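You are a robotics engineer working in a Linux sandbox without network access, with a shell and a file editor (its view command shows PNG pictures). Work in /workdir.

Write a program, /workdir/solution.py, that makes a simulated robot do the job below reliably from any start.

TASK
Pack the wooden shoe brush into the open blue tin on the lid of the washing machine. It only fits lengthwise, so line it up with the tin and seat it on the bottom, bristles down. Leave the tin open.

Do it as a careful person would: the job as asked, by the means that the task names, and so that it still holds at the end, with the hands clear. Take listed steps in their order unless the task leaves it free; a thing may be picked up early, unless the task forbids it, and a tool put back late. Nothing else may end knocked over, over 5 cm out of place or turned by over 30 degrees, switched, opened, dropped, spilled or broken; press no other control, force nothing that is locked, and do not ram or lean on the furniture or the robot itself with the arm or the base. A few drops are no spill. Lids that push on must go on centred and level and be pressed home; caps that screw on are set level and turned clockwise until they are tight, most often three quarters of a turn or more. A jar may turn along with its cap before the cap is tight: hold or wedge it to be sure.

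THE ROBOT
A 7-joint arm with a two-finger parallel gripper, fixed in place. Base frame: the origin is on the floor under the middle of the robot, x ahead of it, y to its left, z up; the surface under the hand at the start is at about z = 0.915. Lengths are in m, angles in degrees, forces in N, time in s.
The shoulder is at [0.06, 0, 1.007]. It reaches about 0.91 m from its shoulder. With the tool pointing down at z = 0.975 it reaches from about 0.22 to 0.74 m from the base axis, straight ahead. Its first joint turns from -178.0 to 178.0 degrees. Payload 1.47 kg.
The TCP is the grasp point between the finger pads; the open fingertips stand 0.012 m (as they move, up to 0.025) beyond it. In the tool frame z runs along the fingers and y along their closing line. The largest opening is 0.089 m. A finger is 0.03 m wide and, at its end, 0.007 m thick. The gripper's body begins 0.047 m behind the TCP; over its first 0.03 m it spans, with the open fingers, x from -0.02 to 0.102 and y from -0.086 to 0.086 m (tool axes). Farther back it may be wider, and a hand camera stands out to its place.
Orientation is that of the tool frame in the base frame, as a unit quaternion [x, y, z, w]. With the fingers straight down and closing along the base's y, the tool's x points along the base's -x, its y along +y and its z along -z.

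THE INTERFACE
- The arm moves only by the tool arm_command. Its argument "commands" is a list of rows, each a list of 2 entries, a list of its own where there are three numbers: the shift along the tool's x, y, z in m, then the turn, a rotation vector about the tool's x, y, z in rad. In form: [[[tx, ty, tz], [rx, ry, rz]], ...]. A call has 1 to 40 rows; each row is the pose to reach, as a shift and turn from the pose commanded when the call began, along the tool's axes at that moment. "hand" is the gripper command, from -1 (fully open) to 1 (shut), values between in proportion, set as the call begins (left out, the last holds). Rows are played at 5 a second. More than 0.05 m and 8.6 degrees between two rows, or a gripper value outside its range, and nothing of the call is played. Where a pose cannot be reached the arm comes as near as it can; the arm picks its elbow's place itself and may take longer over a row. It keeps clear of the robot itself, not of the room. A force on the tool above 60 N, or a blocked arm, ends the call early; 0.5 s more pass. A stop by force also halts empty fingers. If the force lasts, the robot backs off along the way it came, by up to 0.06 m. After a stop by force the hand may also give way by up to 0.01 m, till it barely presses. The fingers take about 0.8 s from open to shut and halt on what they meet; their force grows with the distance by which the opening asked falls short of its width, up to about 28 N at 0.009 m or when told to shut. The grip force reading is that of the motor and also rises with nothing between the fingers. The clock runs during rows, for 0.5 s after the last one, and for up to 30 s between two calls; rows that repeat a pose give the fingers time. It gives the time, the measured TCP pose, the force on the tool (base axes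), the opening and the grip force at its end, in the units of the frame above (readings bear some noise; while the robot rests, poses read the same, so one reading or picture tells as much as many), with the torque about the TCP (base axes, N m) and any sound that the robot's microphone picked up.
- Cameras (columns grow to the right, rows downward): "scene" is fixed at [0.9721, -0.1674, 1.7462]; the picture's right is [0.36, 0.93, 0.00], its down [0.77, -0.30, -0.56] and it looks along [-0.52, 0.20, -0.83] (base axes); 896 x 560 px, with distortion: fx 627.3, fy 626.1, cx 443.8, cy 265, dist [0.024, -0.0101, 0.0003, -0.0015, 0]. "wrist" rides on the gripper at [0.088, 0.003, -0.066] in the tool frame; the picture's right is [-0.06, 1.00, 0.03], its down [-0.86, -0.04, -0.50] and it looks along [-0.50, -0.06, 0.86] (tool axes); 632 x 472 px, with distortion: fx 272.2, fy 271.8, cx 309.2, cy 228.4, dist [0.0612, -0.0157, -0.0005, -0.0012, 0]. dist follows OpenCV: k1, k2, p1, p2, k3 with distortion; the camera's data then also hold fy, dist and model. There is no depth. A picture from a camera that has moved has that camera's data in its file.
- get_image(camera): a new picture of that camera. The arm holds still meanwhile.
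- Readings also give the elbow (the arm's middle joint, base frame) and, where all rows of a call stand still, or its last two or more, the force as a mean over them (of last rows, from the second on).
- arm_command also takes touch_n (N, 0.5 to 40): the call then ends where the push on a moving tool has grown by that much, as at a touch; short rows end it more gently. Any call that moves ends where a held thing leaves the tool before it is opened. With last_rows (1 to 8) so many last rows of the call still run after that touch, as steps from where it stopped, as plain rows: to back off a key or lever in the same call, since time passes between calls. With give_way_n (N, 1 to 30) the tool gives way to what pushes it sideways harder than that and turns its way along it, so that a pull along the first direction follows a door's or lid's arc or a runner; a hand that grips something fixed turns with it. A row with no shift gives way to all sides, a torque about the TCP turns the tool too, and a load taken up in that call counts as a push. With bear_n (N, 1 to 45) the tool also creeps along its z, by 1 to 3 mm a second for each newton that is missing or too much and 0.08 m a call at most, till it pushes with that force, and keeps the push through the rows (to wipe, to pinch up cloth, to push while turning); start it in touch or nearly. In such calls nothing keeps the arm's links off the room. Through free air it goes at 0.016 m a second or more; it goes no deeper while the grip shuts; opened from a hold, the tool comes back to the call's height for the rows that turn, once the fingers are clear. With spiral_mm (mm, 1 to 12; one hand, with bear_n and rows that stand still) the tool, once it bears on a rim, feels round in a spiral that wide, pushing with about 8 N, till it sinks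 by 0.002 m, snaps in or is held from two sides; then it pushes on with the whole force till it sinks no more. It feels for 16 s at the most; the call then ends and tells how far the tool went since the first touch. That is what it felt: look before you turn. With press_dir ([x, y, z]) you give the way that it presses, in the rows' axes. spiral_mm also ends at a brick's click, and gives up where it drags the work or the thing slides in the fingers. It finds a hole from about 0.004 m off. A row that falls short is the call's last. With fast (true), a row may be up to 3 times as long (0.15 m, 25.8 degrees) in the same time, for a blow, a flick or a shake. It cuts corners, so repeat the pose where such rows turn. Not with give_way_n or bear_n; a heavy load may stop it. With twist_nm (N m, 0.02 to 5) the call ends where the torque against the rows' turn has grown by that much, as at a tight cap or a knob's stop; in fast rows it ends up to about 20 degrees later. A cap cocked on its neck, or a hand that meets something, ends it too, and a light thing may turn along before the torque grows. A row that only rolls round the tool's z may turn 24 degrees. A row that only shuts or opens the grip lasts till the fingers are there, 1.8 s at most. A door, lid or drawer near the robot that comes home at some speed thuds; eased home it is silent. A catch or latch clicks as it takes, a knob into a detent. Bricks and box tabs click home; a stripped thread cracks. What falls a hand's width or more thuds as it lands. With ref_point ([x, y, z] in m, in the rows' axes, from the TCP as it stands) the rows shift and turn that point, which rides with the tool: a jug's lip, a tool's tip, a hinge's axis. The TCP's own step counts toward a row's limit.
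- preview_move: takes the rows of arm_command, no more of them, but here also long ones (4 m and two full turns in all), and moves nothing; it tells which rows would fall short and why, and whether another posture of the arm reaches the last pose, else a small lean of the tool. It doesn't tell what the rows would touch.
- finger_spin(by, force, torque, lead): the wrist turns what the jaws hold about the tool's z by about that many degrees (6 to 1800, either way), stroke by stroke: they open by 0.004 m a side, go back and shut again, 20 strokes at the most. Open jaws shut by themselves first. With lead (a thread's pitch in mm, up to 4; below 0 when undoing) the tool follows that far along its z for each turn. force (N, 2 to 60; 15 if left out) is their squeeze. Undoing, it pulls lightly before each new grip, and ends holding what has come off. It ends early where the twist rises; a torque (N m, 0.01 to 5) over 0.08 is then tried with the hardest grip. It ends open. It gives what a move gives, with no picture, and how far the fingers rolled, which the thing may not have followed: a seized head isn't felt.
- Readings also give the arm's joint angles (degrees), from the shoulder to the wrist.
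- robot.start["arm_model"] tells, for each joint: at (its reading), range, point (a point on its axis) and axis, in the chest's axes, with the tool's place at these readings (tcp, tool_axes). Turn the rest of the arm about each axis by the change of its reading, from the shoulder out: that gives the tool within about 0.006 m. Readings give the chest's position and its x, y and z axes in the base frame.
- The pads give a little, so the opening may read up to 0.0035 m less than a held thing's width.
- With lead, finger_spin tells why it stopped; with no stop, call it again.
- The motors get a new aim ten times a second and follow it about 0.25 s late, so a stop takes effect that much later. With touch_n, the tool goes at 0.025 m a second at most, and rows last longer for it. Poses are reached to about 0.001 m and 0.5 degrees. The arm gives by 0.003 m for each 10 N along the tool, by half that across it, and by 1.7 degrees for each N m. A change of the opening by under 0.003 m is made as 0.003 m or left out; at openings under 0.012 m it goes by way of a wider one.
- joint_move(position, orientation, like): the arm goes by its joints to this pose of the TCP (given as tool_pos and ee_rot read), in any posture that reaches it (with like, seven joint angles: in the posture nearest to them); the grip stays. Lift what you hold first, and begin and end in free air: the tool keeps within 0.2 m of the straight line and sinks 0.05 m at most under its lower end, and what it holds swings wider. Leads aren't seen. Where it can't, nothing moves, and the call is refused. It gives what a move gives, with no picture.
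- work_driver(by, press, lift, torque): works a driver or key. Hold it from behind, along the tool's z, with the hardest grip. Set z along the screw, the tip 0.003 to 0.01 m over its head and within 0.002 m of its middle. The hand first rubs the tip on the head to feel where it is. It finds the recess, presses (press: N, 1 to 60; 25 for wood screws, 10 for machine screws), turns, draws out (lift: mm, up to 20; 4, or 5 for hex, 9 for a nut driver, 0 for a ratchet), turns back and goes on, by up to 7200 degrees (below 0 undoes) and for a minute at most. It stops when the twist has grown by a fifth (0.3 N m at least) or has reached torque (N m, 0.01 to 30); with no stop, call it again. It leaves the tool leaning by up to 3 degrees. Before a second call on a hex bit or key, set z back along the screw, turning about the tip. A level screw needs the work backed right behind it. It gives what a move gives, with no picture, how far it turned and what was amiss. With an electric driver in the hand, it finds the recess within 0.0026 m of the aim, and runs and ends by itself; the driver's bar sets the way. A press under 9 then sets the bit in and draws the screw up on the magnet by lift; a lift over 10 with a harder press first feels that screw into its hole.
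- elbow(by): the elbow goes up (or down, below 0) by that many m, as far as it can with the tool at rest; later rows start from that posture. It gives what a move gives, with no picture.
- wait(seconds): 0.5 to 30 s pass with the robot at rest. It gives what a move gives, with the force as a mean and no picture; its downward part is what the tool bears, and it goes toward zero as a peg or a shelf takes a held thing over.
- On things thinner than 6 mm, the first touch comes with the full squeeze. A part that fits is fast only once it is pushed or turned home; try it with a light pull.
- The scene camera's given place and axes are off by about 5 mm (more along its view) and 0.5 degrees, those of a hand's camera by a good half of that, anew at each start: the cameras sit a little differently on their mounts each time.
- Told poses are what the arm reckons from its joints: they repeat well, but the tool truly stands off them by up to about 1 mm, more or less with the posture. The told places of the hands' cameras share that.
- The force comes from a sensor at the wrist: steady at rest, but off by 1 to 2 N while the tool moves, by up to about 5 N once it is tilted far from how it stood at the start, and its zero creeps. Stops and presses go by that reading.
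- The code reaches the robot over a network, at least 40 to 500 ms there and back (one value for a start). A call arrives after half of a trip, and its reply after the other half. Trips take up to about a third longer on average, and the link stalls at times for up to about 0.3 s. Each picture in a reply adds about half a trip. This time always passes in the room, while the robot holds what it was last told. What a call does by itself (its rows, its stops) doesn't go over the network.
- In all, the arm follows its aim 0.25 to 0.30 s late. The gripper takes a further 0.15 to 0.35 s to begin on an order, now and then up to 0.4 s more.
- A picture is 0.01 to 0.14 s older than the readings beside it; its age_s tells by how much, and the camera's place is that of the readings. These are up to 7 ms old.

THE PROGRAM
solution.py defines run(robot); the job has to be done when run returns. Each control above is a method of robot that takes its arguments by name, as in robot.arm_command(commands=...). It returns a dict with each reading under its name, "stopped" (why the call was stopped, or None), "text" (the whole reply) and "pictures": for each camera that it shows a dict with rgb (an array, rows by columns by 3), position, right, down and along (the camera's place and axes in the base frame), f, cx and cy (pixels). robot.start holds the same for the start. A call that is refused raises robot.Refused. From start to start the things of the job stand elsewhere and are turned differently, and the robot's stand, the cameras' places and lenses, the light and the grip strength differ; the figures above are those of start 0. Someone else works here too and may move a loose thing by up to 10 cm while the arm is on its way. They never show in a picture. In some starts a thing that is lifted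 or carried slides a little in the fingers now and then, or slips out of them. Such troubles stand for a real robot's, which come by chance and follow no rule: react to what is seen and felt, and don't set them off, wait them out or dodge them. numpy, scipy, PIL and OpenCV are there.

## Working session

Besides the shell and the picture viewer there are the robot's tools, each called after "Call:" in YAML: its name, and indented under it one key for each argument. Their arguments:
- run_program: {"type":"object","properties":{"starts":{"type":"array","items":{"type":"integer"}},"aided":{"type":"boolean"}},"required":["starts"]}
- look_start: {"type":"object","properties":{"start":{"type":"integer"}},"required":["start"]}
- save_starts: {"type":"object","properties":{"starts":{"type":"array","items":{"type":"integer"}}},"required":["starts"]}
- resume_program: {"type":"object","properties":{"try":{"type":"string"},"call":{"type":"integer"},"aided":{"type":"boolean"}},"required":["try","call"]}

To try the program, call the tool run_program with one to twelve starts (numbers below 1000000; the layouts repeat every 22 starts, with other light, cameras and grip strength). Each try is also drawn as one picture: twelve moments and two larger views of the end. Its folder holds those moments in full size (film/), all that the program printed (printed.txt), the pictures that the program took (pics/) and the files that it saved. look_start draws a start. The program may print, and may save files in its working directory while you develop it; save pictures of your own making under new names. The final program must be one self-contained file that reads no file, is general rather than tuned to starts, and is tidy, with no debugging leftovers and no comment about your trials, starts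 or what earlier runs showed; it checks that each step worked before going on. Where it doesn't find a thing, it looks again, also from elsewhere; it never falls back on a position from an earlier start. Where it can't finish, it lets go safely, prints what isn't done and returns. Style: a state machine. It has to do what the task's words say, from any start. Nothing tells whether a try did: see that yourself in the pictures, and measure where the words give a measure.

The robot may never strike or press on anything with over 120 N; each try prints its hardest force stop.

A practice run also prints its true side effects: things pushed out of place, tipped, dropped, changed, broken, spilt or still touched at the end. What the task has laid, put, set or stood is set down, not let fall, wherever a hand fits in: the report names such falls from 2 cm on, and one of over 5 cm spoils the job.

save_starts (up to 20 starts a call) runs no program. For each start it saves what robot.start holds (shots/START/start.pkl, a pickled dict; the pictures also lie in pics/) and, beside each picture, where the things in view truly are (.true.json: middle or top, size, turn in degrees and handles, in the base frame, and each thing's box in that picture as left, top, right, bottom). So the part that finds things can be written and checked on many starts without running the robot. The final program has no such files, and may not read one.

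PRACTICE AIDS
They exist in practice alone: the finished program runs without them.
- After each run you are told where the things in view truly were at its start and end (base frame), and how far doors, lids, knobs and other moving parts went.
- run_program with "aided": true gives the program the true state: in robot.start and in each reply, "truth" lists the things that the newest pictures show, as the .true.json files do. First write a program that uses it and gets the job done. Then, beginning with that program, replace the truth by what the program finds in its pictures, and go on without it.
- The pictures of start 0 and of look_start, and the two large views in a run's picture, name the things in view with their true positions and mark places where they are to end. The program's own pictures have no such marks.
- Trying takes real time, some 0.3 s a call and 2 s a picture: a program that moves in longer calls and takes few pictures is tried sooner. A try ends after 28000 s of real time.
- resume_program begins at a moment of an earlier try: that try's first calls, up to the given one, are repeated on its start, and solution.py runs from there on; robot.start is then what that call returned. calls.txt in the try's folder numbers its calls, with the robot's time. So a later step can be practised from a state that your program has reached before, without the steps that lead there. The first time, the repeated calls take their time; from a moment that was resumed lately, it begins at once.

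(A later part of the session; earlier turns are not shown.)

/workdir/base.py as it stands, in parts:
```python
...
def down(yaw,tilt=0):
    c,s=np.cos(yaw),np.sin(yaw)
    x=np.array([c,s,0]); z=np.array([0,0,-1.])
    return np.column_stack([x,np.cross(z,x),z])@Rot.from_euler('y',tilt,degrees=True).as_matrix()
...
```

Call:
run_program:
  starts: [4,19,9]
  aided: true

```text
start 4: the program ran to its end; ended at 112 s after 73 calls; force stops 0; side effects: none; picture: runs/005_start4/film.png
truly, at the start (base frame, m): shoe brush middle [0.686, 0.12, 0.939], turned -127.0 degrees; laces tin top [0.532, 0.029, 0.921], turned 138.0 degrees; laces tin lid middle [0.491, -0.017, 1.026], turned to 110.0 degrees (shut 0.0, open 110.0)
truly, at the end (base frame, m): shoe brush middle [0.53, 0.029, 0.943], turned 138.0 degrees; laces tin top [0.533, 0.032, 0.921], turned 138.0 degrees; laces tin lid middle [0.492, -0.014, 1.026], turned to 110.0 degrees (shut 0.0, open 110.0); laces tin middle [0.533, 0.032, 0.949], turned 138.0 degrees; washer lid middle [0.665, -0.003, 0.913], turned to -0.0 degrees (shut 0.0, open 100.0)
truly, parts that move: laces tin lid turns from 0 (shut) to 110 (open) degrees: 110 at the start, 110 to 110 on the way, 110 at the end; washer lid turns from 0 (shut) to 100 (open) degrees: -0 at the start, -0 to -0 on the way, -0 at the end
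.7] [-0.01, 0.02, 0.0] 0.0421 False
  push 0.003 tcp-tin [ 2.  -2.9 78.2] brush-tin 2.2 foot 0.028 138.0 11 tin moved [ 0.7 -0.7] 138.0 0 [0.1, -0.1, -1.0] [-0.02, -0.01, -0.01] 0.0421 False
  push 0.0045 tcp-tin [ 1.1 -2.7 78.1] brush-tin 1.6 foot 0.027 138.0 12 tin moved [ 3.5 -0.9] 138.0 0 [0.1, 0.0, -1.0] [-0.01, 0.03, -0.01] 0.0421 False
  push -0.003 tcp-tin [-2.7 -2.1 77.9] brush-tin -1.9 foot 0.027 138.0 12 tin moved [-0.1 -1.4] 138.0 0 [-0.6, 0.4, -0.9] [-0.02, -0.05, 0.01] 0.0421 False
dx 0.001 tcp-tin [ 0.7 -3.4 78. ] brush-tin 1.5 foot 0.027 138.0 12 tin moved [0. 0.] 138.0 0 [-0.6, 0.3, -0.9] [-0.05, -0.07, 0.02] 0.0421 False
dx -0.001 tcp-tin [-0.4 -4.1 78. ] brush-tin 0.1 foot 0.027 138.0 12 tin moved [0. 0.] 138.0 0 [-0.2, 0.3, -0.9] [-0.06, -0.02, 0.0] 0.0421 False
dx 0.002 tcp-tin [ 0.8 -4.4 89.2] brush-tin 1.5 foot 0.039 138.0 11 tin moved [ 1.4 -0.1] 138.0 0 [-0.1, 0.0, -0.4] [0.01, -0.01, -0.01] 0.0421 True
dx -0.002 tcp-tin [-2.1 -3.8 78.9] brush-tin -1.3 foot 0.028 138.0 11 tin moved [0. 0.] 138.0 0 [0.3, 0.3, -0.8] [-0.06, 0.04, 0.0] 0.0421 False
dx 0.003 tcp-tin [ 3.5 -3.9 90.6] brush-tin 4.3 foot 0.04 138.0 11 tin moved [0. 0.] 138.0 0 [0.0, 0.2, 0.0] [-0.03, 0.03, 0.0] 0.0421 True
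dx -0.003 tcp-tin [-3.  -3.6 77.9] brush-tin -2.0 foot 0.027 138.0 12 tin moved [0. 0.] 138.0 0 [-0.2, 0.2, -0.9] [-0.04, -0.03, 0.01] 0.0421 False
dx 0.005 tcp-tin [ 5.  -4.1 91.2] brush-tin 5.7 foot 0.041 138.0 12 tin moved [0. 0.] 138.0 0 [0.2, -0.2, 0.1] [-0.04, 0.03, 0.02] 0.0421 True
dx -0.005 tcp-tin [-5.6 -4.  91.8] brush-tin -4.9 foot 0.041 138.0 12 tin moved [0. 0.] 138.0 0 [-0.6, -0.2, 0.1] [-0.01, -0.04, -0.01] 0.0421 True
dx 0.007 tcp-tin [ 6.4 -4.  91.2] brush-tin 7.1 foot 0.04 138.0 11 tin moved [0. 0.] 138.0 0 [0.5, -0.2, 0.0] [-0.03, 0.07, 0.01] 0.0421 True
seat tcp-tin [-0.7 -2.  53.4] brush-tin 0.1 foot 0.003 138.0 11 tin moved [0. 0.] 138.0 0 [-0.1, -0.1, 0.6] [-0.04, -0.03, -0.02] 0.0421 True
hand -0.056179775280899014 [0.5337, 0.032, 0.9723] [-0.2, -0.3, 0.1] 0.0472 [2.3, 7.4, 5.5, 106.1, -8.4, 75.2, 52.7] 
open tcp-tin [-0.5 -0.5 53.3] brush-tin 0.2 foot 0.004 138.0 0 tin moved [-0.1 -1.4] 138.0 0 [-0.2, -0.3, 0.1] [0.01, -0.01, -0.01] 0.0472 False
out tcp-tin [ 0.3 -8.2 92.6] brush-tin 0.2 foot 0.004 138.0 0 tin moved [-0.1 -1.4] 138.0 0 [-0.3, 0.1, -0.3] [-0.01, -0.02, 0.0] 0.0472 False
end tcp-tin [ -0.4   1.5 159.9] brush-tin 0.2 foot 0.004 138.0 0 tin moved [-0.1 -1.4] 138.0 0 [0.0, 0.3, 0.1] [-0.06, 0.0, -0.01] 0.0472 False

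start 19: the program ran to its end; ended at 123 s after 78 calls; force stops 0; side effects: none; picture: runs/005_start19/film.png
truly, at the start (base frame, m): shoe brush middle [0.698, 0.003, 0.956], turned -88.0 degrees; laces tin top [0.438, -0.029, 0.938], turned 173.0 degrees; laces tin lid middle [0.431, -0.091, 1.043], turned to 110.0 degrees (shut 0.0, open 110.0); laces tin middle [0.438, -0.029, 0.966], turned 173.0 degrees; laundry pod middle [0.579, -0.392, 1.435], turned 10.0 degrees; lint bin lid middle [0.159, -0.444, 1.203], turned to -0.0 degrees (shut 0.0, open 88.0); laundry pod middle [0.639, -0.402, 1.435], turned 50.0 degrees; washer lid middle [0.641, -0.04, 0.931], turned to -0.0 degrees (shut 0.0, open 100.0)
truly, at the end (base frame, m): shoe brush middle [0.657, -0.035, 0.956], turned -84.0 degrees; laces tin top [0.439, -0.027, 0.938], turned 173.0 degrees; laces tin lid middle [0.432, -0.089, 1.043], turned to 110.0 degrees (shut 0.0, open 110.0); laces tin middle [0.439, -0.027, 0.966], turned 173.0 degrees; washer lid middle [0.641, -0.04, 0.931], turned to -0.0 degrees (shut 0.0, open 100.0); open polish tin middle [0.839, -0.141, 0.944], turned 0.0 degrees
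truly, parts that move: laces tin lid turns from 0 (shut) to 110 (open) degrees: 110 at the start, 110 to 110 on the way, 110 at the end; lint bin lid turns from 0 (shut) to 88 (open) degrees: -0 at the start, -0 to -0 on the way, -0 at the end; washer lid turns from 0 (shut) to 100 (open) degrees: -0 at the start, -0 to -0 on the way, -0 at the end
sh-tin -218.1 foot 0.0 -84.0 0 tin moved [0. 0.] 173.0 0 [0.1, 0.1, -0.1] [-0.02, 0.01, -0.01] 0.0 False
  push 0.003 tcp-tin [ 2.2 -4.5 77.4] brush-tin -218.1 foot 0.0 -84.0 0 tin moved [0. 0.] 173.0 0 [0.1, 0.2, -0.3] [-0.04, 0.02, 0.0] 0.0 False
  push 0.0045 tcp-tin [ 4.4 -3.1 78.7] brush-tin -218.1 foot 0.0 -84.0 0 tin moved [0. 0.] 173.0 0 [0.3, 0.1, -0.2] [-0.03, 0.04, -0.02] 0.0 False
  push -0.003 tcp-tin [-2.3 -3.2 77.8] brush-tin -218.1 foot 0.0 -84.0 0 tin moved [0. 0.] 173.0 0 [0.0, 0.2, 0.0] [-0.04, 0.0, 0.0] 0.0 False
dx 0.001 tcp-tin [ 1.1 -3.8 77.7] brush-tin -218.1 foot 0.0 -84.0 0 tin moved [0. 0.] 173.0 0 [0.4, 0.0, 0.0] [-0.01, 0.06, -0.01] 0.0 False
dx -0.001 tcp-tin [-0.6 -4.1 78.6] brush-tin -218.1 foot 0.0 -84.0 0 tin moved [0. 0.] 173.0 0 [0.5, 0.3, 0.2] [-0.04, 0.07, -0.01] 0.0 False
dx 0.002 tcp-tin [ 2.2 -3.9 78.6] brush-tin -218.1 foot 0.0 -84.0 0 tin moved [0. 0.] 173.0 0 [0.5, 0.4, 0.2] [-0.05, 0.06, -0.01] 0.0 False
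dx -0.002 tcp-tin [-1.3 -3.8 77.9] brush-tin -218.1 foot 0.0 -84.0 0 tin moved [0. 0.] 173.0 0 [0.4, 0.1, 0.0] [-0.01, 0.06, -0.01] 0.0 False
dx 0.003 tcp-tin [ 2.9 -3.1 77.9] brush-tin -218.1 foot 0.0 -84.0 0 tin moved [0. 0.] 173.0 0 [0.3, 0.3, 0.1] [-0.05, 0.04, 0.0] 0.0 False
dx -0.003 tcp-tin [-3.  -3.6 77.5] brush-tin -218.1 foot 0.0 -84.0 0 tin moved [0. 0.] 173.0 0 [0.4, 0.3, 0.0] [-0.05, 0.07, -0.02] 0.0 False
dx 0.005 tcp-tin [ 5.2 -4.  77.7] brush-tin -218.1 foot 0.0 -84.0 0 tin moved [0. 0.] 173.0 0 [0.3, 0.3, 0.2] [-0.04, 0.05, -0.01] 0.0 False
dx -0.005 tcp-tin [-5.5 -4.2 78.6] brush-tin -218.1 foot 0.0 -84.0 0 tin moved [0. 0.] 173.0 0 [0.6, 0.4, 0.2] [-0.05, 0.09, -0.01] 0.0 False
dx 0.007 tcp-tin [ 7.3 -3.5 78.2] brush-tin -218.1 foot 0.0 -84.0 0 tin moved [0. 0.] 173.0 0 [0.5, 0.4, 0.2] [-0.05, 0.07, -0.01] 0.0 False
seat tcp-tin [ 0.1 -1.8 47.5] brush-tin -218.1 foot 0.0 -84.0 0 tin moved [0. 0.] 173.0 0 [0.7, 0.5, 0.2] [-0.07, 0.08, -0.02] 0.0 False
hand -0.056179775280899014 [0.4387, -0.0277, 0.9851] [0.1, 0.2, 3.5] 0.0448 [0.6, -16.9, 1.4, 131.5, -11.6, 67.5, 13.8] 
open tcp-tin [ 0.2  0.7 49.1] brush-tin -217.4 foot 0.0 -84.0 0 tin moved [-0.7 -2.1] 173.0 0 [0.1, 0.2, 3.5] [-0.12, 0.09, -0.01] 0.0448 False
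out tcp-tin [ 1.  -7.7 86.5] brush-tin -217.4 foot 0.0 -84.0 0 tin moved [-0.7 -2.1] 173.0 0 [0.5, 0.4, 0.2] [-0.05, 0.08, -0.02] 0.0472 False
end tcp-tin [  0.8   2.2 160.6] brush-tin -217.4 foot 0.0 -84.0 0 tin moved [-0.7 -2.1] 173.0 0 [0.3, 0.5, -0.1] [-0.07, 0.05, 0.0] 0.0472 False

start 9: the program ran to its end; ended at 111 s after 73 calls; force stops 0; side effects: none; picture: runs/005_start9/film.png
truly, at the start (base frame, m): shoe brush middle [0.515, -0.053, 0.951], turned 117.0 degrees; laces tin top [0.572, -0.228, 0.933], turned -44.0 degrees; lint bin lid middle [0.212, -0.521, 1.197], turned to -0.0 degrees (shut 0.0, open 88.0)
truly, at the end (base frame, m): shoe brush middle [0.57, -0.224, 0.955], turned 137.0 degrees; laces tin top [0.569, -0.226, 0.933], turned -44.0 degrees; laces tin lid middle [0.612, -0.182, 1.038], turned to 110.0 degrees (shut 0.0, open 110.0); laces tin middle [0.569, -0.226, 0.961], turned -44.0 degrees; open polish tin middle [0.703, -0.235, 0.938], turned -2.0 degrees; washer lid middle [0.708, -0.136, 0.925], turned to -0.0 degrees (shut 0.0, open 100.0)
truly, parts that move: lint bin lid turns from 0 (shut) to 88 (open) degrees: -0 at the start, -0 to -0 on the way, -0 at the end; laces tin lid turns from 0 (shut) to 110 (open) degrees: 110 at the start, 110 to 110 on the way, 110 at the end; washer lid turns from 0 (shut) to 100 (open) degrees: -0 at the start, -0 to -0 on the way, -0 at the end
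se
  push 0.003 tcp-tin [ 2.5 -2.9 78.3] brush-tin 1.5 foot 0.026 136.0 12 tin moved [ 0.7 -0.7] -44.0 0 [-0.3, 1.5, -0.4] [-0.17, 0.01, -0.02] 0.0422 False
  push 0.0045 tcp-tin [ 2.4 -2.8 77.9] brush-tin 1.5 foot 0.026 136.0 12 tin moved [ 2.1 -0.7] -44.0 0 [-0.5, 1.2, -0.9] [-0.14, -0.02, -0.02] 0.0422 False
  push -0.003 tcp-tin [-1.3 -3.2 78. ] brush-tin -2.1 foot 0.026 136.0 12 tin moved [-0.7 -0.7] -44.0 0 [-0.1, 0.6, -0.6] [-0.12, -0.06, -0.03] 0.0422 False
dx 0.001 tcp-tin [ 0.6 -4.  78.1] brush-tin 0.0 foot 0.025 136.0 11 tin moved [0. 0.] -44.0 0 [-0.1, 0.8, -0.9] [-0.13, -0.03, -0.01] 0.0422 False
dx -0.001 tcp-tin [-0.9 -3.9 78.6] brush-tin -1.4 foot 0.026 136.0 11 tin moved [0. 0.] -44.0 0 [-0.2, 1.1, -0.6] [-0.16, -0.04, -0.03] 0.0422 False
dx 0.002 tcp-tin [ 2.1 -4.4 78.4] brush-tin 1.4 foot 0.026 136.0 11 tin moved [0. 0.] -44.0 0 [-0.4, 1.3, -1.0] [-0.19, -0.06, -0.02] 0.0422 False
dx -0.002 tcp-tin [-0.7 -3.5 78. ] brush-tin -1.4 foot 0.023 136.0 12 tin moved [-1.4  0. ] -44.0 0 [-0.4, 0.9, -0.5] [-0.13, -0.05, -0.02] 0.0422 False
dx 0.003 tcp-tin [ 2.7 -3.1 77.8] brush-tin 2.2 foot 0.023 136.0 12 tin moved [ 0.7 -0.7] -44.0 0 [-0.1, 1.0, -0.9] [-0.15, -0.02, -0.02] 0.0422 False
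dx -0.003 tcp-tin [-0.9 -4.1 93.5] brush-tin -1.4 foot 0.039 136.0 12 tin moved [-1.4  0. ] -44.0 0 [-0.3, 1.0, -1.1] [-0.14, -0.05, -0.03] 0.0422 True
dx 0.005 tcp-tin [ 5.  -4.  97.8] brush-tin 4.3 foot 0.041 136.0 11 tin moved [0. 0.] -44.0 0 [-0.8, 1.2, 0.1] [-0.15, -0.13, -0.02] 0.0422 True
dx -0.005 tcp-tin [-4.7 -4.4 96.3] brush-tin -6.3 foot 0.039 136.0 11 tin moved [0. 0.] -44.0 0 [-0.6, 1.2, -0.1] [-0.21, -0.09, -0.03] 0.0422 True
dx 0.007 tcp-tin [ 8.1 -4.3 98.3] brush-tin 7.8 foot 0.042 136.0 11 tin moved [0. 0.] -44.0 0 [-0.3, 0.9, 0.4] [-0.16, -0.1, -0.02] 0.0422 True
seat tcp-tin [ 0.2 -1.8 59.8] brush-tin -0.6 foot 0.003 136.0 12 tin moved [0. 0.] -44.0 0 [-0.5, 1.1, 0.1] [-0.22, -0.15, -0.03] 0.0422 True
hand -0.056179775280899014 [0.5678, -0.2271, 0.9908] [-0.5, 1.0, -0.3] 0.0474 [-16.6, 13.6, -13.3, 97.6, 15.7, 67.0, 8.6] 
open tcp-tin [-0.1 -1.6 59.8] brush-tin -0.7 foot 0.004 137.0 0 tin moved [0. 0.] -44.0 0 [-0.5, 1.0, -0.3] [-0.14, -0.08, -0.03] 0.0474 False
out tcp-tin [  0.1 -10.3  98.7] brush-tin -0.7 foot 0.004 137.0 0 tin moved [0. 0.] -44.0 0 [-0.5, 0.6, -0.4] [-0.08, -0.08, -0.02] 0.0474 False
end tcp-tin [ -0.5  -0.5 160.1] brush-tin -0.7 foot 0.004 137.0 0 tin moved [0. 0.] -44.0 0 [0.0, 0.3, 0.1] [-0.04, 0.01, 0.01] 0.0474 False
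```

```bash
cd /workdir; cat runs/005_start*/printed.txt | grep -v "^   err"
```

```text
home [0.4195, 0.0004, 1.2003] [-0.1, 0.1, 0.0] 0.0888 [-1.4, -17.4, 1.1, 95.9, 0.3, 101.3, -0.3] 
over [0.4376, -0.0297, 1.1359] [-0.5, 0.1, 0.0] 0.0888 [-3.7, -17.4, -0.8, 106.9, 0.0, 90.8, 2.8] 
down [0.6978, 0.0034, 0.9948] [-0.5, 0.1, 0.6] 0.0712 [-0.4, 35.5, 1.1, 62.9, -0.5, 81.9, 88.4] stopped in row 2: the force on the tool 
down [0.6627, -0.0329, 0.9842] [-0.1, 0.0, -0.2] 0.0708 [-2.8, 26.1, -0.4, 79.2, 0.1, 74.5, 86.3] 
hand 1 [0.6627, -0.0327, 0.9846] [0.5, -1.3, 1.2] 0.042 [-2.8, 26.1, -0.4, 79.2, 0.2, 74.6, 86.2] 
dx 0 tcp-tin [ 0.  -3.5 77.7] brush-tin -218.1 foot 0.0 -84.0 0 tin moved [0. 0.] 173.0 0 [0.3, 0.2, 0.0] [-0.03, 0.05, -0.01] 0.0 False
  push 0.004 tcp-tin [ 4.1 -4.4 79. ] brush-tin -218.1 foot 0.0 -84.0 0 tin moved [0. 0.] 173.0 0 [0.2, 0.0, -0.2] [0.0, 0.02, -0.01] 0.0 False
  push 0.0055 tcp-tin [ 5.8 -2.8 77.5] brush-tin -218.1 foot 0.0 -84.0 0 tin moved [0. 0.] 173.0 0 [0.2, -0.1, -0.3] [0.0, 0.03, -0.01] 0.0 False
  push -0.003 tcp-tin [-3.6 -4.4 78.6] brush-tin -218.1 foot 0.0 -84.0 0 tin moved [0. 0.] 173.0 0 [0.3, 0.3, -0.2] [-0.05, 0.04, -0.01] 0.0 False
  push -0.0045 tcp-tin [-3.8 -3.6 78.8] brush-tin -218.1 foot 0.0 -84.0 0 tin moved [0. 0.] 173.0 0 [0.1, 0.1, -0.1] [-0.02, 0.01, -0.01] 0.0 False
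  push 0.003 tcp-tin [ 2.2 -4.5 77.4] brush-tin -218.1 foot 0.0 -84.0 0 tin moved [0. 0.] 173.0 0 [0.1, 0.2, -0.3] [-0.04, 0.02, 0.0] 0.0 False
  push 0.0045 tcp-tin [ 4.4 -3.1 78.7] brush-tin -218.1 foot 0.0 -84.0 0 tin moved [0. 0.] 173.0 0 [0.3, 0.1, -0.2] [-0.03, 0.04, -0.02] 0.0 False
  push -0.003 tcp-tin [-2.3 -3.2 77.8] brush-tin -218.1 foot 0.0 -84.0 0 tin moved [0. 0.] 173.0 0 [0.0, 0.2, 0.0] [-0.04, 0.0, 0.0] 0.0 False
dx 0.001 tcp-tin [ 1.1 -3.8 77.7] brush-tin -218.1 foot 0.0 -84.0 0 tin moved [0. 0.] 173.0 0 [0.4, 0.0, 0.0] [-0.01, 0.06, -0.01] 0.0 False
dx -0.001 tcp-tin [-0.6 -4.1 78.6] brush-tin -218.1 foot 0.0 -84.0 0 tin moved [0. 0.] 173.0 0 [0.5, 0.3, 0.2] [-0.04, 0.07, -0.01] 0.0 False
dx 0.002 tcp-tin [ 2.2 -3.9 78.6] brush-tin -218.1 foot 0.0 -84.0 0 tin moved [0. 0.] 173.0 0 [0.5, 0.4, 0.2] [-0.05, 0.06, -0.01] 0.0 False
dx -0.002 tcp-tin [-1.3 -3.8 77.9] brush-tin -218.1 foot 0.0 -84.0 0 tin moved [0. 0.] 173.0 0 [0.4, 0.1, 0.0] [-0.01, 0.06, -0.01] 0.0 False
dx 0.003 tcp-tin [ 2.9 -3.1 77.9] brush-tin -218.1 foot 0.0 -84.0 0 tin moved [0. 0.] 173.0 0 [0.3, 0.3, 0.1] [-0.05, 0.04, 0.0] 0.0 False
dx -0.003 tcp-tin [-3.  -3.6 77.5] brush-tin -218.1 foot 0.0 -84.0 0 tin moved [0. 0.] 173.0 0 [0.4, 0.3, 0.0] [-0.05, 0.07, -0.02] 0.0 False
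dx 0.005 tcp-tin [ 5.2 -4.  77.7] brush-tin -218.1 foot 0.0 -84.0 0 tin moved [0. 0.] 173.0 0 [0.3, 0.3, 0.2] [-0.04, 0.05, -0.01] 0.0 False
dx -0.005 tcp-tin [-5.5 -4.2 78.6] brush-tin -218.1 foot 0.0 -84.0 0 tin moved [0. 0.] 173.0 0 [0.6, 0.4, 0.2] [-0.05, 0.09, -0.01] 0.0 False
dx 0.007 tcp-tin [ 7.3 -3.5 78.2] brush-tin -218.1 foot 0.0 -84.0 0 tin moved [0. 0.] 173.0 0 [0.5, 0.4, 0.2] [-0.05, 0.07, -0.01] 0.0 False
seat tcp-tin [ 0.1 -1.8 47.5] brush-tin -218.1 foot 0.0 -84.0 0 tin moved [0. 0.] 173.0 0 [0.7, 0.5, 0.2] [-0.07, 0.08, -0.02] 0.0 False
hand -0.056179775280899014 [0.4387, -0.0277, 0.9851] [0.1, 0.2, 3.5] 0.0448 [0.6, -16.9, 1.4, 131.5, -11.6, 67.5, 13.8] 
open tcp-tin [ 0.2  0.7 49.1] brush-tin -217.4 foot 0.0 -84.0 0 tin moved [-0.7 -2.1] 173.0 0 [0.1, 0.2, 3.5] [-0.12, 0.09, -0.01] 0.0448 False
out tcp-tin [ 1.  -7.7 86.5] brush-tin -217.4 foot 0.0 -84.0 0 tin moved [-0.7 -2.1] 173.0 0 [0.5, 0.4, 0.2] [-0.05, 0.08, -0.02] 0.0472 False
end tcp-tin [  0.8   2.2 160.6] brush-tin -217.4 foot 0.0 -84.0 0 tin moved [-0.7 -2.1] 173.0 0 [0.3, 0.5, -0.1] [-0.07, 0.05, 0.0] 0.0472 False
home [0.4199, -0.0004, 1.1999] [-0.2, 0.2, -0.5] 0.0889 [1.5, -17.3, -1.2, 95.8, -0.3, 101.3, 0.4] 
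over [0.532, 0.0303, 1.1189] [0.2, 0.1, 0.0] 0.0889 [-0.1, 0.1, 3.9, 91.8, -0.3, 88.3, 45.6] 
down [0.6869, 0.12, 0.9652] [0.1, 0.2, 0.2] 0.071 [3.0, 35.6, 12.2, 68.3, -7.1, 76.9, -38.9] 
hand 1 [0.687, 0.1199, 0.9657] [0.3, 0.2, 0.2] 0.0421 [2.9, 35.6, 12.2, 68.3, -7.1, 76.9, -38.9] 
dx 0 tcp-tin [ 0.2 -3.6 77.8] brush-tin 0.8 foot 0.027 138.0 12 tin moved [0. 0.] 138.0 0 [-0.1, 0.3, -0.9] [-0.04, -0.02, 0.0] 0.0421 False
  push 0.004 tcp-tin [ 1.7 -3.2 79.4] brush-tin 2.2 foot 0.029 138.0 11 tin moved [ 2.1 -0.8] 138.0 0 [0.3, 0.2, -0.9] [-0.05, 0.0, -0.01] 0.0421 False
  push 0.0055 tcp-tin [ 1.8 -3.4 77.6] brush-tin 2.2 foot 0.027 138.0 12 tin moved [ 4.2 -0.2] 138.0 0 [-0.1, -0.2, -0.9] [0.02, -0.02, -0.01] 0.0421 False
  push -0.003 tcp-tin [-2.8 -2.7 78.4] brush-tin -2.7 foot 0.028 138.0 12 tin moved [-0.7 -0.7] 138.0 0 [-0.5, 0.5, -0.8] [-0.03, -0.01, 0.0] 0.0421 False
  push -0.0045 tcp-tin [-2.8 -3.3 77.9] brush-tin -2.0 foot 0.027 138.0 12 tin moved [-0.7 -0.7] 138.0 0 [0.1, 0.0, -0.7] [-0.01, 0.02, 0.0] 0.0421 False
  push 0.003 tcp-tin [ 2.  -2.9 78.2] brush-tin 2.2 foot 0.028 138.0 11 tin moved [ 0.7 -0.7] 138.0 0 [0.1, -0.1, -1.0] [-0.02, -0.01, -0.01] 0.0421 False
  push 0.0045 tcp-tin [ 1.1 -2.7 78.1] brush-tin 1.6 foot 0.027 138.0 12 tin moved [ 3.5 -0.9] 138.0 0 [0.1, 0.0, -1.0] [-0.01, 0.03, -0.01] 0.0421 False
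  push -0.003 tcp-tin [-2.7 -2.1 77.9] brush-tin -1.9 foot 0.027 138.0 12 tin moved [-0.1 -1.4] 138.0 0 [-0.6, 0.4, -0.9] [-0.02, -0.05, 0.01] 0.0421 False
dx 0.001 tcp-tin [ 0.7 -3.4 78. ] brush-tin 1.5 foot 0.027 138.0 12 tin moved [0. 0.] 138.0 0 [-0.6, 0.3, -0.9] [-0.05, -0.07, 0.02] 0.0421 False
dx -0.001 tcp-tin [-0.4 -4.1 78. ] brush-tin 0.1 foot 0.027 138.0 12 tin moved [0. 0.] 138.0 0 [-0.2, 0.3, -0.9] [-0.06, -0.02, 0.0] 0.0421 False
dx 0.002 tcp-tin [ 0.8 -4.4 89.2] brush-tin 1.5 foot 0.039 138.0 11 tin moved [ 1.4 -0.1] 138.0 0 [-0.1, 0.0, -0.4] [0.01, -0.01, -0.01] 0.0421 True
dx -0.002 tcp-tin [-2.1 -3.8 78.9] brush-tin -1.3 foot 0.028 138.0 11 tin moved [0. 0.] 138.0 0 [0.3, 0.3, -0.8] [-0.06, 0.04, 0.0] 0.0421 False
dx 0.003 tcp-tin [ 3.5 -3.9 90.6] brush-tin 4.3 foot 0.04 138.0 11 tin moved [0. 0.] 138.0 0 [0.0, 0.2, 0.0] [-0.03, 0.03, 0.0] 0.0421 True
dx -0.003 tcp-tin [-3.  -3.6 77.9] brush-tin -2.0 foot 0.027 138.0 12 tin moved [0. 0.] 138.0 0 [-0.2, 0.2, -0.9] [-0.04, -0.03, 0.01] 0.0421 False
dx 0.005 tcp-tin [ 5.  -4.1 91.2] brush-tin 5.7 foot 0.041 138.0 12 tin moved [0. 0.] 138.0 0 [0.2, -0.2, 0.1] [-0.04, 0.03, 0.02] 0.0421 True
dx -0.005 tcp-tin [-5.6 -4.  91.8] brush-tin -4.9 foot 0.041 138.0 12 tin moved [0. 0.] 138.0 0 [-0.6, -0.2, 0.1] [-0.01, -0.04, -0.01] 0.0421 True
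dx 0.007 tcp-tin [ 6.4 -4.  91.2] brush-tin 7.1 foot 0.04 138.0 11 tin moved [0. 0.] 138.0 0 [0.5, -0.2, 0.0] [-0.03, 0.07, 0.01] 0.0421 True
seat tcp-tin [-0.7 -2.  53.4] brush-tin 0.1 foot 0.003 138.0 11 tin moved [0. 0.] 138.0 0 [-0.1, -0.1, 0.6] [-0.04, -0.03, -0.02] 0.0421 True
hand -0.056179775280899014 [0.5337, 0.032, 0.9723] [-0.2, -0.3, 0.1] 0.0472 [2.3, 7.4, 5.5, 106.1, -8.4, 75.2, 52.7] 
open tcp-tin [-0.5 -0.5 53.3] brush-tin 0.2 foot 0.004 138.0 0 tin moved [-0.1 -1.4] 138.0 0 [-0.2, -0.3, 0.1] [0.01, -0.01, -0.01] 0.0472 False
out tcp-tin [ 0.3 -8.2 92.6] brush-tin 0.2 foot 0.004 138.0 0 tin moved [-0.1 -1.4] 138.0 0 [-0.3, 0.1, -0.3] [-0.01, -0.02, 0.0] 0.0472 False
end tcp-tin [ -0.4   1.5 159.9] brush-tin 0.2 foot 0.004 138.0 0 tin moved [-0.1 -1.4] 138.0 0 [0.0, 0.3, 0.1] [-0.06, 0.0, -0.01] 0.0472 False
home [0.4197, 0.0005, 1.1998] [-0.3, 0.3, -0.2] 0.0888 [-1.3, -17.1, 1.0, 95.5, 0.3, 101.7, -0.1] 
over [0.5728, -0.2285, 1.1319] [0.1, -0.2, 0.1] 0.0888 [-15.6, 20.9, -12.1, 62.9, 4.5, 96.2, 17.4] 
down [0.5149, -0.0533, 0.9791] [-0.4, 0.2, 0.1] 0.0707 [-3.1, -2.7, -3.3, 118.1, -0.6, 64.5, 56.6] 
hand 1 [0.5148, -0.0533, 0.9795] [-0.3, 0.1, 0.1] 0.0422 [-3.1, -2.8, -3.4, 118.1, -0.6, 64.5, 56.6] 
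dx 0 tcp-tin [-0.1 -3.5 77.8] brush-tin -0.7 foot 0.025 136.0 12 tin moved [0. 0.] -44.0 0 [-0.4, 1.1, -0.3] [-0.17, -0.05, -0.02] 0.0422 False
  push 0.004 tcp-tin [ 2.3 -3.9 78.3] brush-tin 1.4 foot 0.026 136.0 11 tin moved [ 1.4 -0. ] -44.0 0 [-0.6, 0.8, -0.6] [-0.11, -0.04, -0.01] 0.0422 False
  push 0.0055 tcp-tin [ 3.  -3.4 78.3] brush-tin 2.2 foot 0.026 136.0 12 tin moved [ 2.8 -0. ] -44.0 0 [-0.8, 1.2, -0.6] [-0.14, -0.05, -0.02] 0.0422 False
  push -0.003 tcp-tin [-1.3 -3.3 78.5] brush-tin -2.1 foot 0.026 136.0 12 tin moved [-2.1 -0.7] -44.0 0 [-0.2, 0.5, -0.6] [-0.13, -0.06, -0.03] 0.0422 False
  push -0.0045 tcp-tin [-1.3 -3.2 78.3] brush-tin -2.1 foot 0.026 136.0 11 tin moved [-3.5 -0.6] -44.0 0 [0.0, 0.7, -0.8] [-0.14, -0.05, -0.03] 0.0422 False
  push 0.003 tcp-tin [ 2.5 -2.9 78.3] brush-tin 1.5 foot 0.026 136.0 12 tin moved [ 0.7 -0.7] -44.0 0 [-0.3, 1.5, -0.4] [-0.17, 0.01, -0.02] 0.0422 False
  push 0.0045 tcp-tin [ 2.4 -2.8 77.9] brush-tin 1.5 foot 0.026 136.0 12 tin moved [ 2.1 -0.7] -44.0 0 [-0.5, 1.2, -0.9] [-0.14, -0.02, -0.02] 0.0422 False
  push -0.003 tcp-tin [-1.3 -3.2 78. ] brush-tin -2.1 foot 0.026 136.0 12 tin moved [-0.7 -0.7] -44.0 0 [-0.1, 0.6, -0.6] [-0.12, -0.06, -0.03] 0.0422 False
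dx 0.001 tcp-tin [ 0.6 -4.  78.1] brush-tin 0.0 foot 0.025 136.0 11 tin moved [0. 0.] -44.0 0 [-0.1, 0.8, -0.9] [-0.13, -0.03, -0.01] 0.0422 False
dx -0.001 tcp-tin [-0.9 -3.9 78.6] brush-tin -1.4 foot 0.026 136.0 11 tin moved [0. 0.] -44.0 0 [-0.2, 1.1, -0.6] [-0.16, -0.04, -0.03] 0.0422 False
dx 0.002 tcp-tin [ 2.1 -4.4 78.4] brush-tin 1.4 foot 0.026 136.0 11 tin moved [0. 0.] -44.0 0 [-0.4, 1.3, -1.0] [-0.19, -0.06, -0.02] 0.0422 False
dx -0.002 tcp-tin [-0.7 -3.5 78. ] brush-tin -1.4 foot 0.023 136.0 12 tin moved [-1.4  0. ] -44.0 0 [-0.4, 0.9, -0.5] [-0.13, -0.05, -0.02] 0.0422 False
dx 0.003 tcp-tin [ 2.7 -3.1 77.8] brush-tin 2.2 foot 0.023 136.0 12 tin moved [ 0.7 -0.7] -44.0 0 [-0.1, 1.0, -0.9] [-0.15, -0.02, -0.02] 0.0422 False
dx -0.003 tcp-tin [-0.9 -4.1 93.5] brush-tin -1.4 foot 0.039 136.0 12 tin moved [-1.4  0. ] -44.0 0 [-0.3, 1.0, -1.1] [-0.14, -0.05, -0.03] 0.0422 True
dx 0.005 tcp-tin [ 5.  -4.  97.8] brush-tin 4.3 foot 0.041 136.0 11 tin moved [0. 0.] -44.0 0 [-0.8, 1.2, 0.1] [-0.15, -0.13, -0.02] 0.0422 True
dx -0.005 tcp-tin [-4.7 -4.4 96.3] brush-tin -6.3 foot 0.039 136.0 11 tin moved [0. 0.] -44.0 0 [-0.6, 1.2, -0.1] [-0.21, -0.09, -0.03] 0.0422 True
dx 0.007 tcp-tin [ 8.1 -4.3 98.3] brush-tin 7.8 foot 0.042 136.0 11 tin moved [0. 0.] -44.0 0 [-0.3, 0.9, 0.4] [-0.16, -0.1, -0.02] 0.0422 True
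seat tcp-tin [ 0.2 -1.8 59.8] brush-tin -0.6 foot 0.003 136.0 12 tin moved [0. 0.] -44.0 0 [-0.5, 1.1, 0.1] [-0.22, -0.15, -0.03] 0.0422 True
hand -0.056179775280899014 [0.5678, -0.2271, 0.9908] [-0.5, 1.0, -0.3] 0.0474 [-16.6, 13.6, -13.3, 97.6, 15.7, 67.0, 8.6] 
open tcp-tin [-0.1 -1.6 59.8] brush-tin -0.7 foot 0.004 137.0 0 tin moved [0. 0.] -44.0 0 [-0.5, 1.0, -0.3] [-0.14, -0.08, -0.03] 0.0474 False
out tcp-tin [  0.1 -10.3  98.7] brush-tin -0.7 foot 0.004 137.0 0 tin moved [0. 0.] -44.0 0 [-0.5, 0.6, -0.4] [-0.08, -0.08, -0.02] 0.0474 False
end tcp-tin [ -0.5  -0.5 160.1] brush-tin -0.7 foot 0.004 137.0 0 tin moved [0. 0.] -44.0 0 [0.0, 0.3, 0.1] [-0.04, 0.01, 0.01] 0.0474 False
```

```bash
cd /workdir; mkdir -p src; cat > src/a_geometry.py <<'E'
"""Pack the wooden shoe brush into the open blue tin, lengthwise and bristles down.

Poses are 4x4 matrices in the base frame; lengths are in m and angles in degrees.
The frames of the brush and of the tin sit in the middle of their undersides, with x
along their length and z up. The tin's hinge is on its +y side.
"""
import itertools
from dataclasses import dataclass, replace

import cv2
import numpy as np
from scipy import ndimage
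from scipy.optimize import least_squares
from scipy.spatial.transform import Rotation

UP = np.array([0.0, 0.0, 1.0])


# ---------------------------------------------------------------- geometry

def shift(x=0.0, y=0.0, z=0.0):
    pose = np.eye(4)
    pose[:3, 3] = x, y, z
    return pose


def turn(x=0.0, y=0.0, z=0.0):
    pose = np.eye(4)
    pose[:3, :3] = cv2.Rodrigues(np.radians([float(x), float(y), float(z)]))[0]
    return pose


def inverse(pose):
    return np.linalg.inv(pose)


def apply(pose, points):
    """Points (n, 3) under one pose or under a stack of poses."""
    return points @ np.swapaxes(pose[..., :3, :3], -1, -2) + pose[..., None, :3, 3]


def unit(vectors):
    return vectors / np.maximum(np.linalg.norm(vectors, axis=-1, keepdims=True), 1e-9)


def rotation_vector(pose):
    return Rotation.from_matrix(pose[:3, :3]).as_rotvec(degrees=True)


def gap(a, b):
    """Distance and angle between two poses."""
    step = inverse(a) @ b
    return np.linalg.norm(step[:3, 3]), np.linalg.norm(rotation_vector(step))


def heading(vector):
    return np.degrees(np.arctan2(vector[1], vector[0]))


def tilt_of(pose):
    return np.degrees(np.arccos(np.clip(pose[2, 2], -1, 1)))


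def corners(low, high):
    return np.array(list(itertools.product(*zip(low, high))))


def line(poses, step, angle_step):
    """Evenly spaced poses through the given ones, without the first."""
    out = []
    for a, b in zip(poses, poses[1:]):
        distance, angle = gap(a, b)
        count = int(max(distance / step, angle / angle_step)) + 1
        move = inverse(a) @ b
        spin = rotation_vector(move)
        out += [a @ shift(*move[:3, 3] * t) @ turn(*spin * t) for t in np.arange(1, count + 1) / count]
    return np.array(out)


def rounded_outline(length, width, radius, z):
    angles = np.radians([start + a for start in (0, 90, 180, 270) for a in np.linspace(0, 90, 5)])
    signs = np.repeat([[1, 1], [-1, 1], [-1, -1], [1, -1]], 5, axis=0)
    xy = signs * (length / 2 - radius, width / 2 - radius) + radius * np.c_[np.cos(angles), np.sin(angles)]
    return np.c_[xy, np.full(len(xy), z)]

E
cat > t1.py <<'E'
import cv2,numpy as np,pickle
def cls(rgb):
    im=cv2.GaussianBlur(rgb.astype(np.float32),(0,0),1.0)
    m=im.min(2); w=np.median(im[(m>=np.percentile(m,70))&(im.max(2)<250)],0); n=im/w
    r,g,b=n[...,0],n[...,1],n[...,2]
    wood=(r-b>.17*(r+b)+.02)&(g-b>.25*(r-b))&(r>.16)
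    blue=(b-r>.2*(r+b)+.025)
    dark=(n.max(2)<.25)&~wood&~blue
    o=(rgb*.5+127).astype(np.uint8); o[wood]=(255,128,0); o[blue]=(0,0,255); o[dark]=0
    return o[...,::-1]
ims=[cv2.resize(cls(pickle.load(open(f'shots/{i}/start.pkl','rb'))['pictures']['scene']['rgb']),(448,280),interpolation=cv2.INTER_AREA) for i in (0,1,2,4,8,9,10,11,12,14,16,18,19,22,25,28)]
L=[]
for r in ('005_start4','005_start9','005_start19','003_start10'):
    L+=[cv2.resize(cls(o['pictures']['wrist']['rgb']),(448,280),interpolation=cv2.INTER_AREA) for t,o,l in pickle.load(open(f'runs/{r}/log.pkl','rb')) if t in('tin0','hover1') and 'wrist' in o['pictures']]
ims+=L
cv2.imwrite('m.png',np.vstack([np.hstack(ims[r*4:r*4+4]) for r in range(6)]))
a=[cv2.resize(cv2.imread(f'shots/{i}/pics/000_wrist.png')[272:,:],None,fx=2.4,fy=2.4,interpolation=cv2.INTER_CUBIC) for i in (0,7)]
cv2.imwrite('m2.png',(255*(np.vstack(a)/255.)**.5).astype(np.uint8))
E
python3 t1.py
```

```text
(no output)
```

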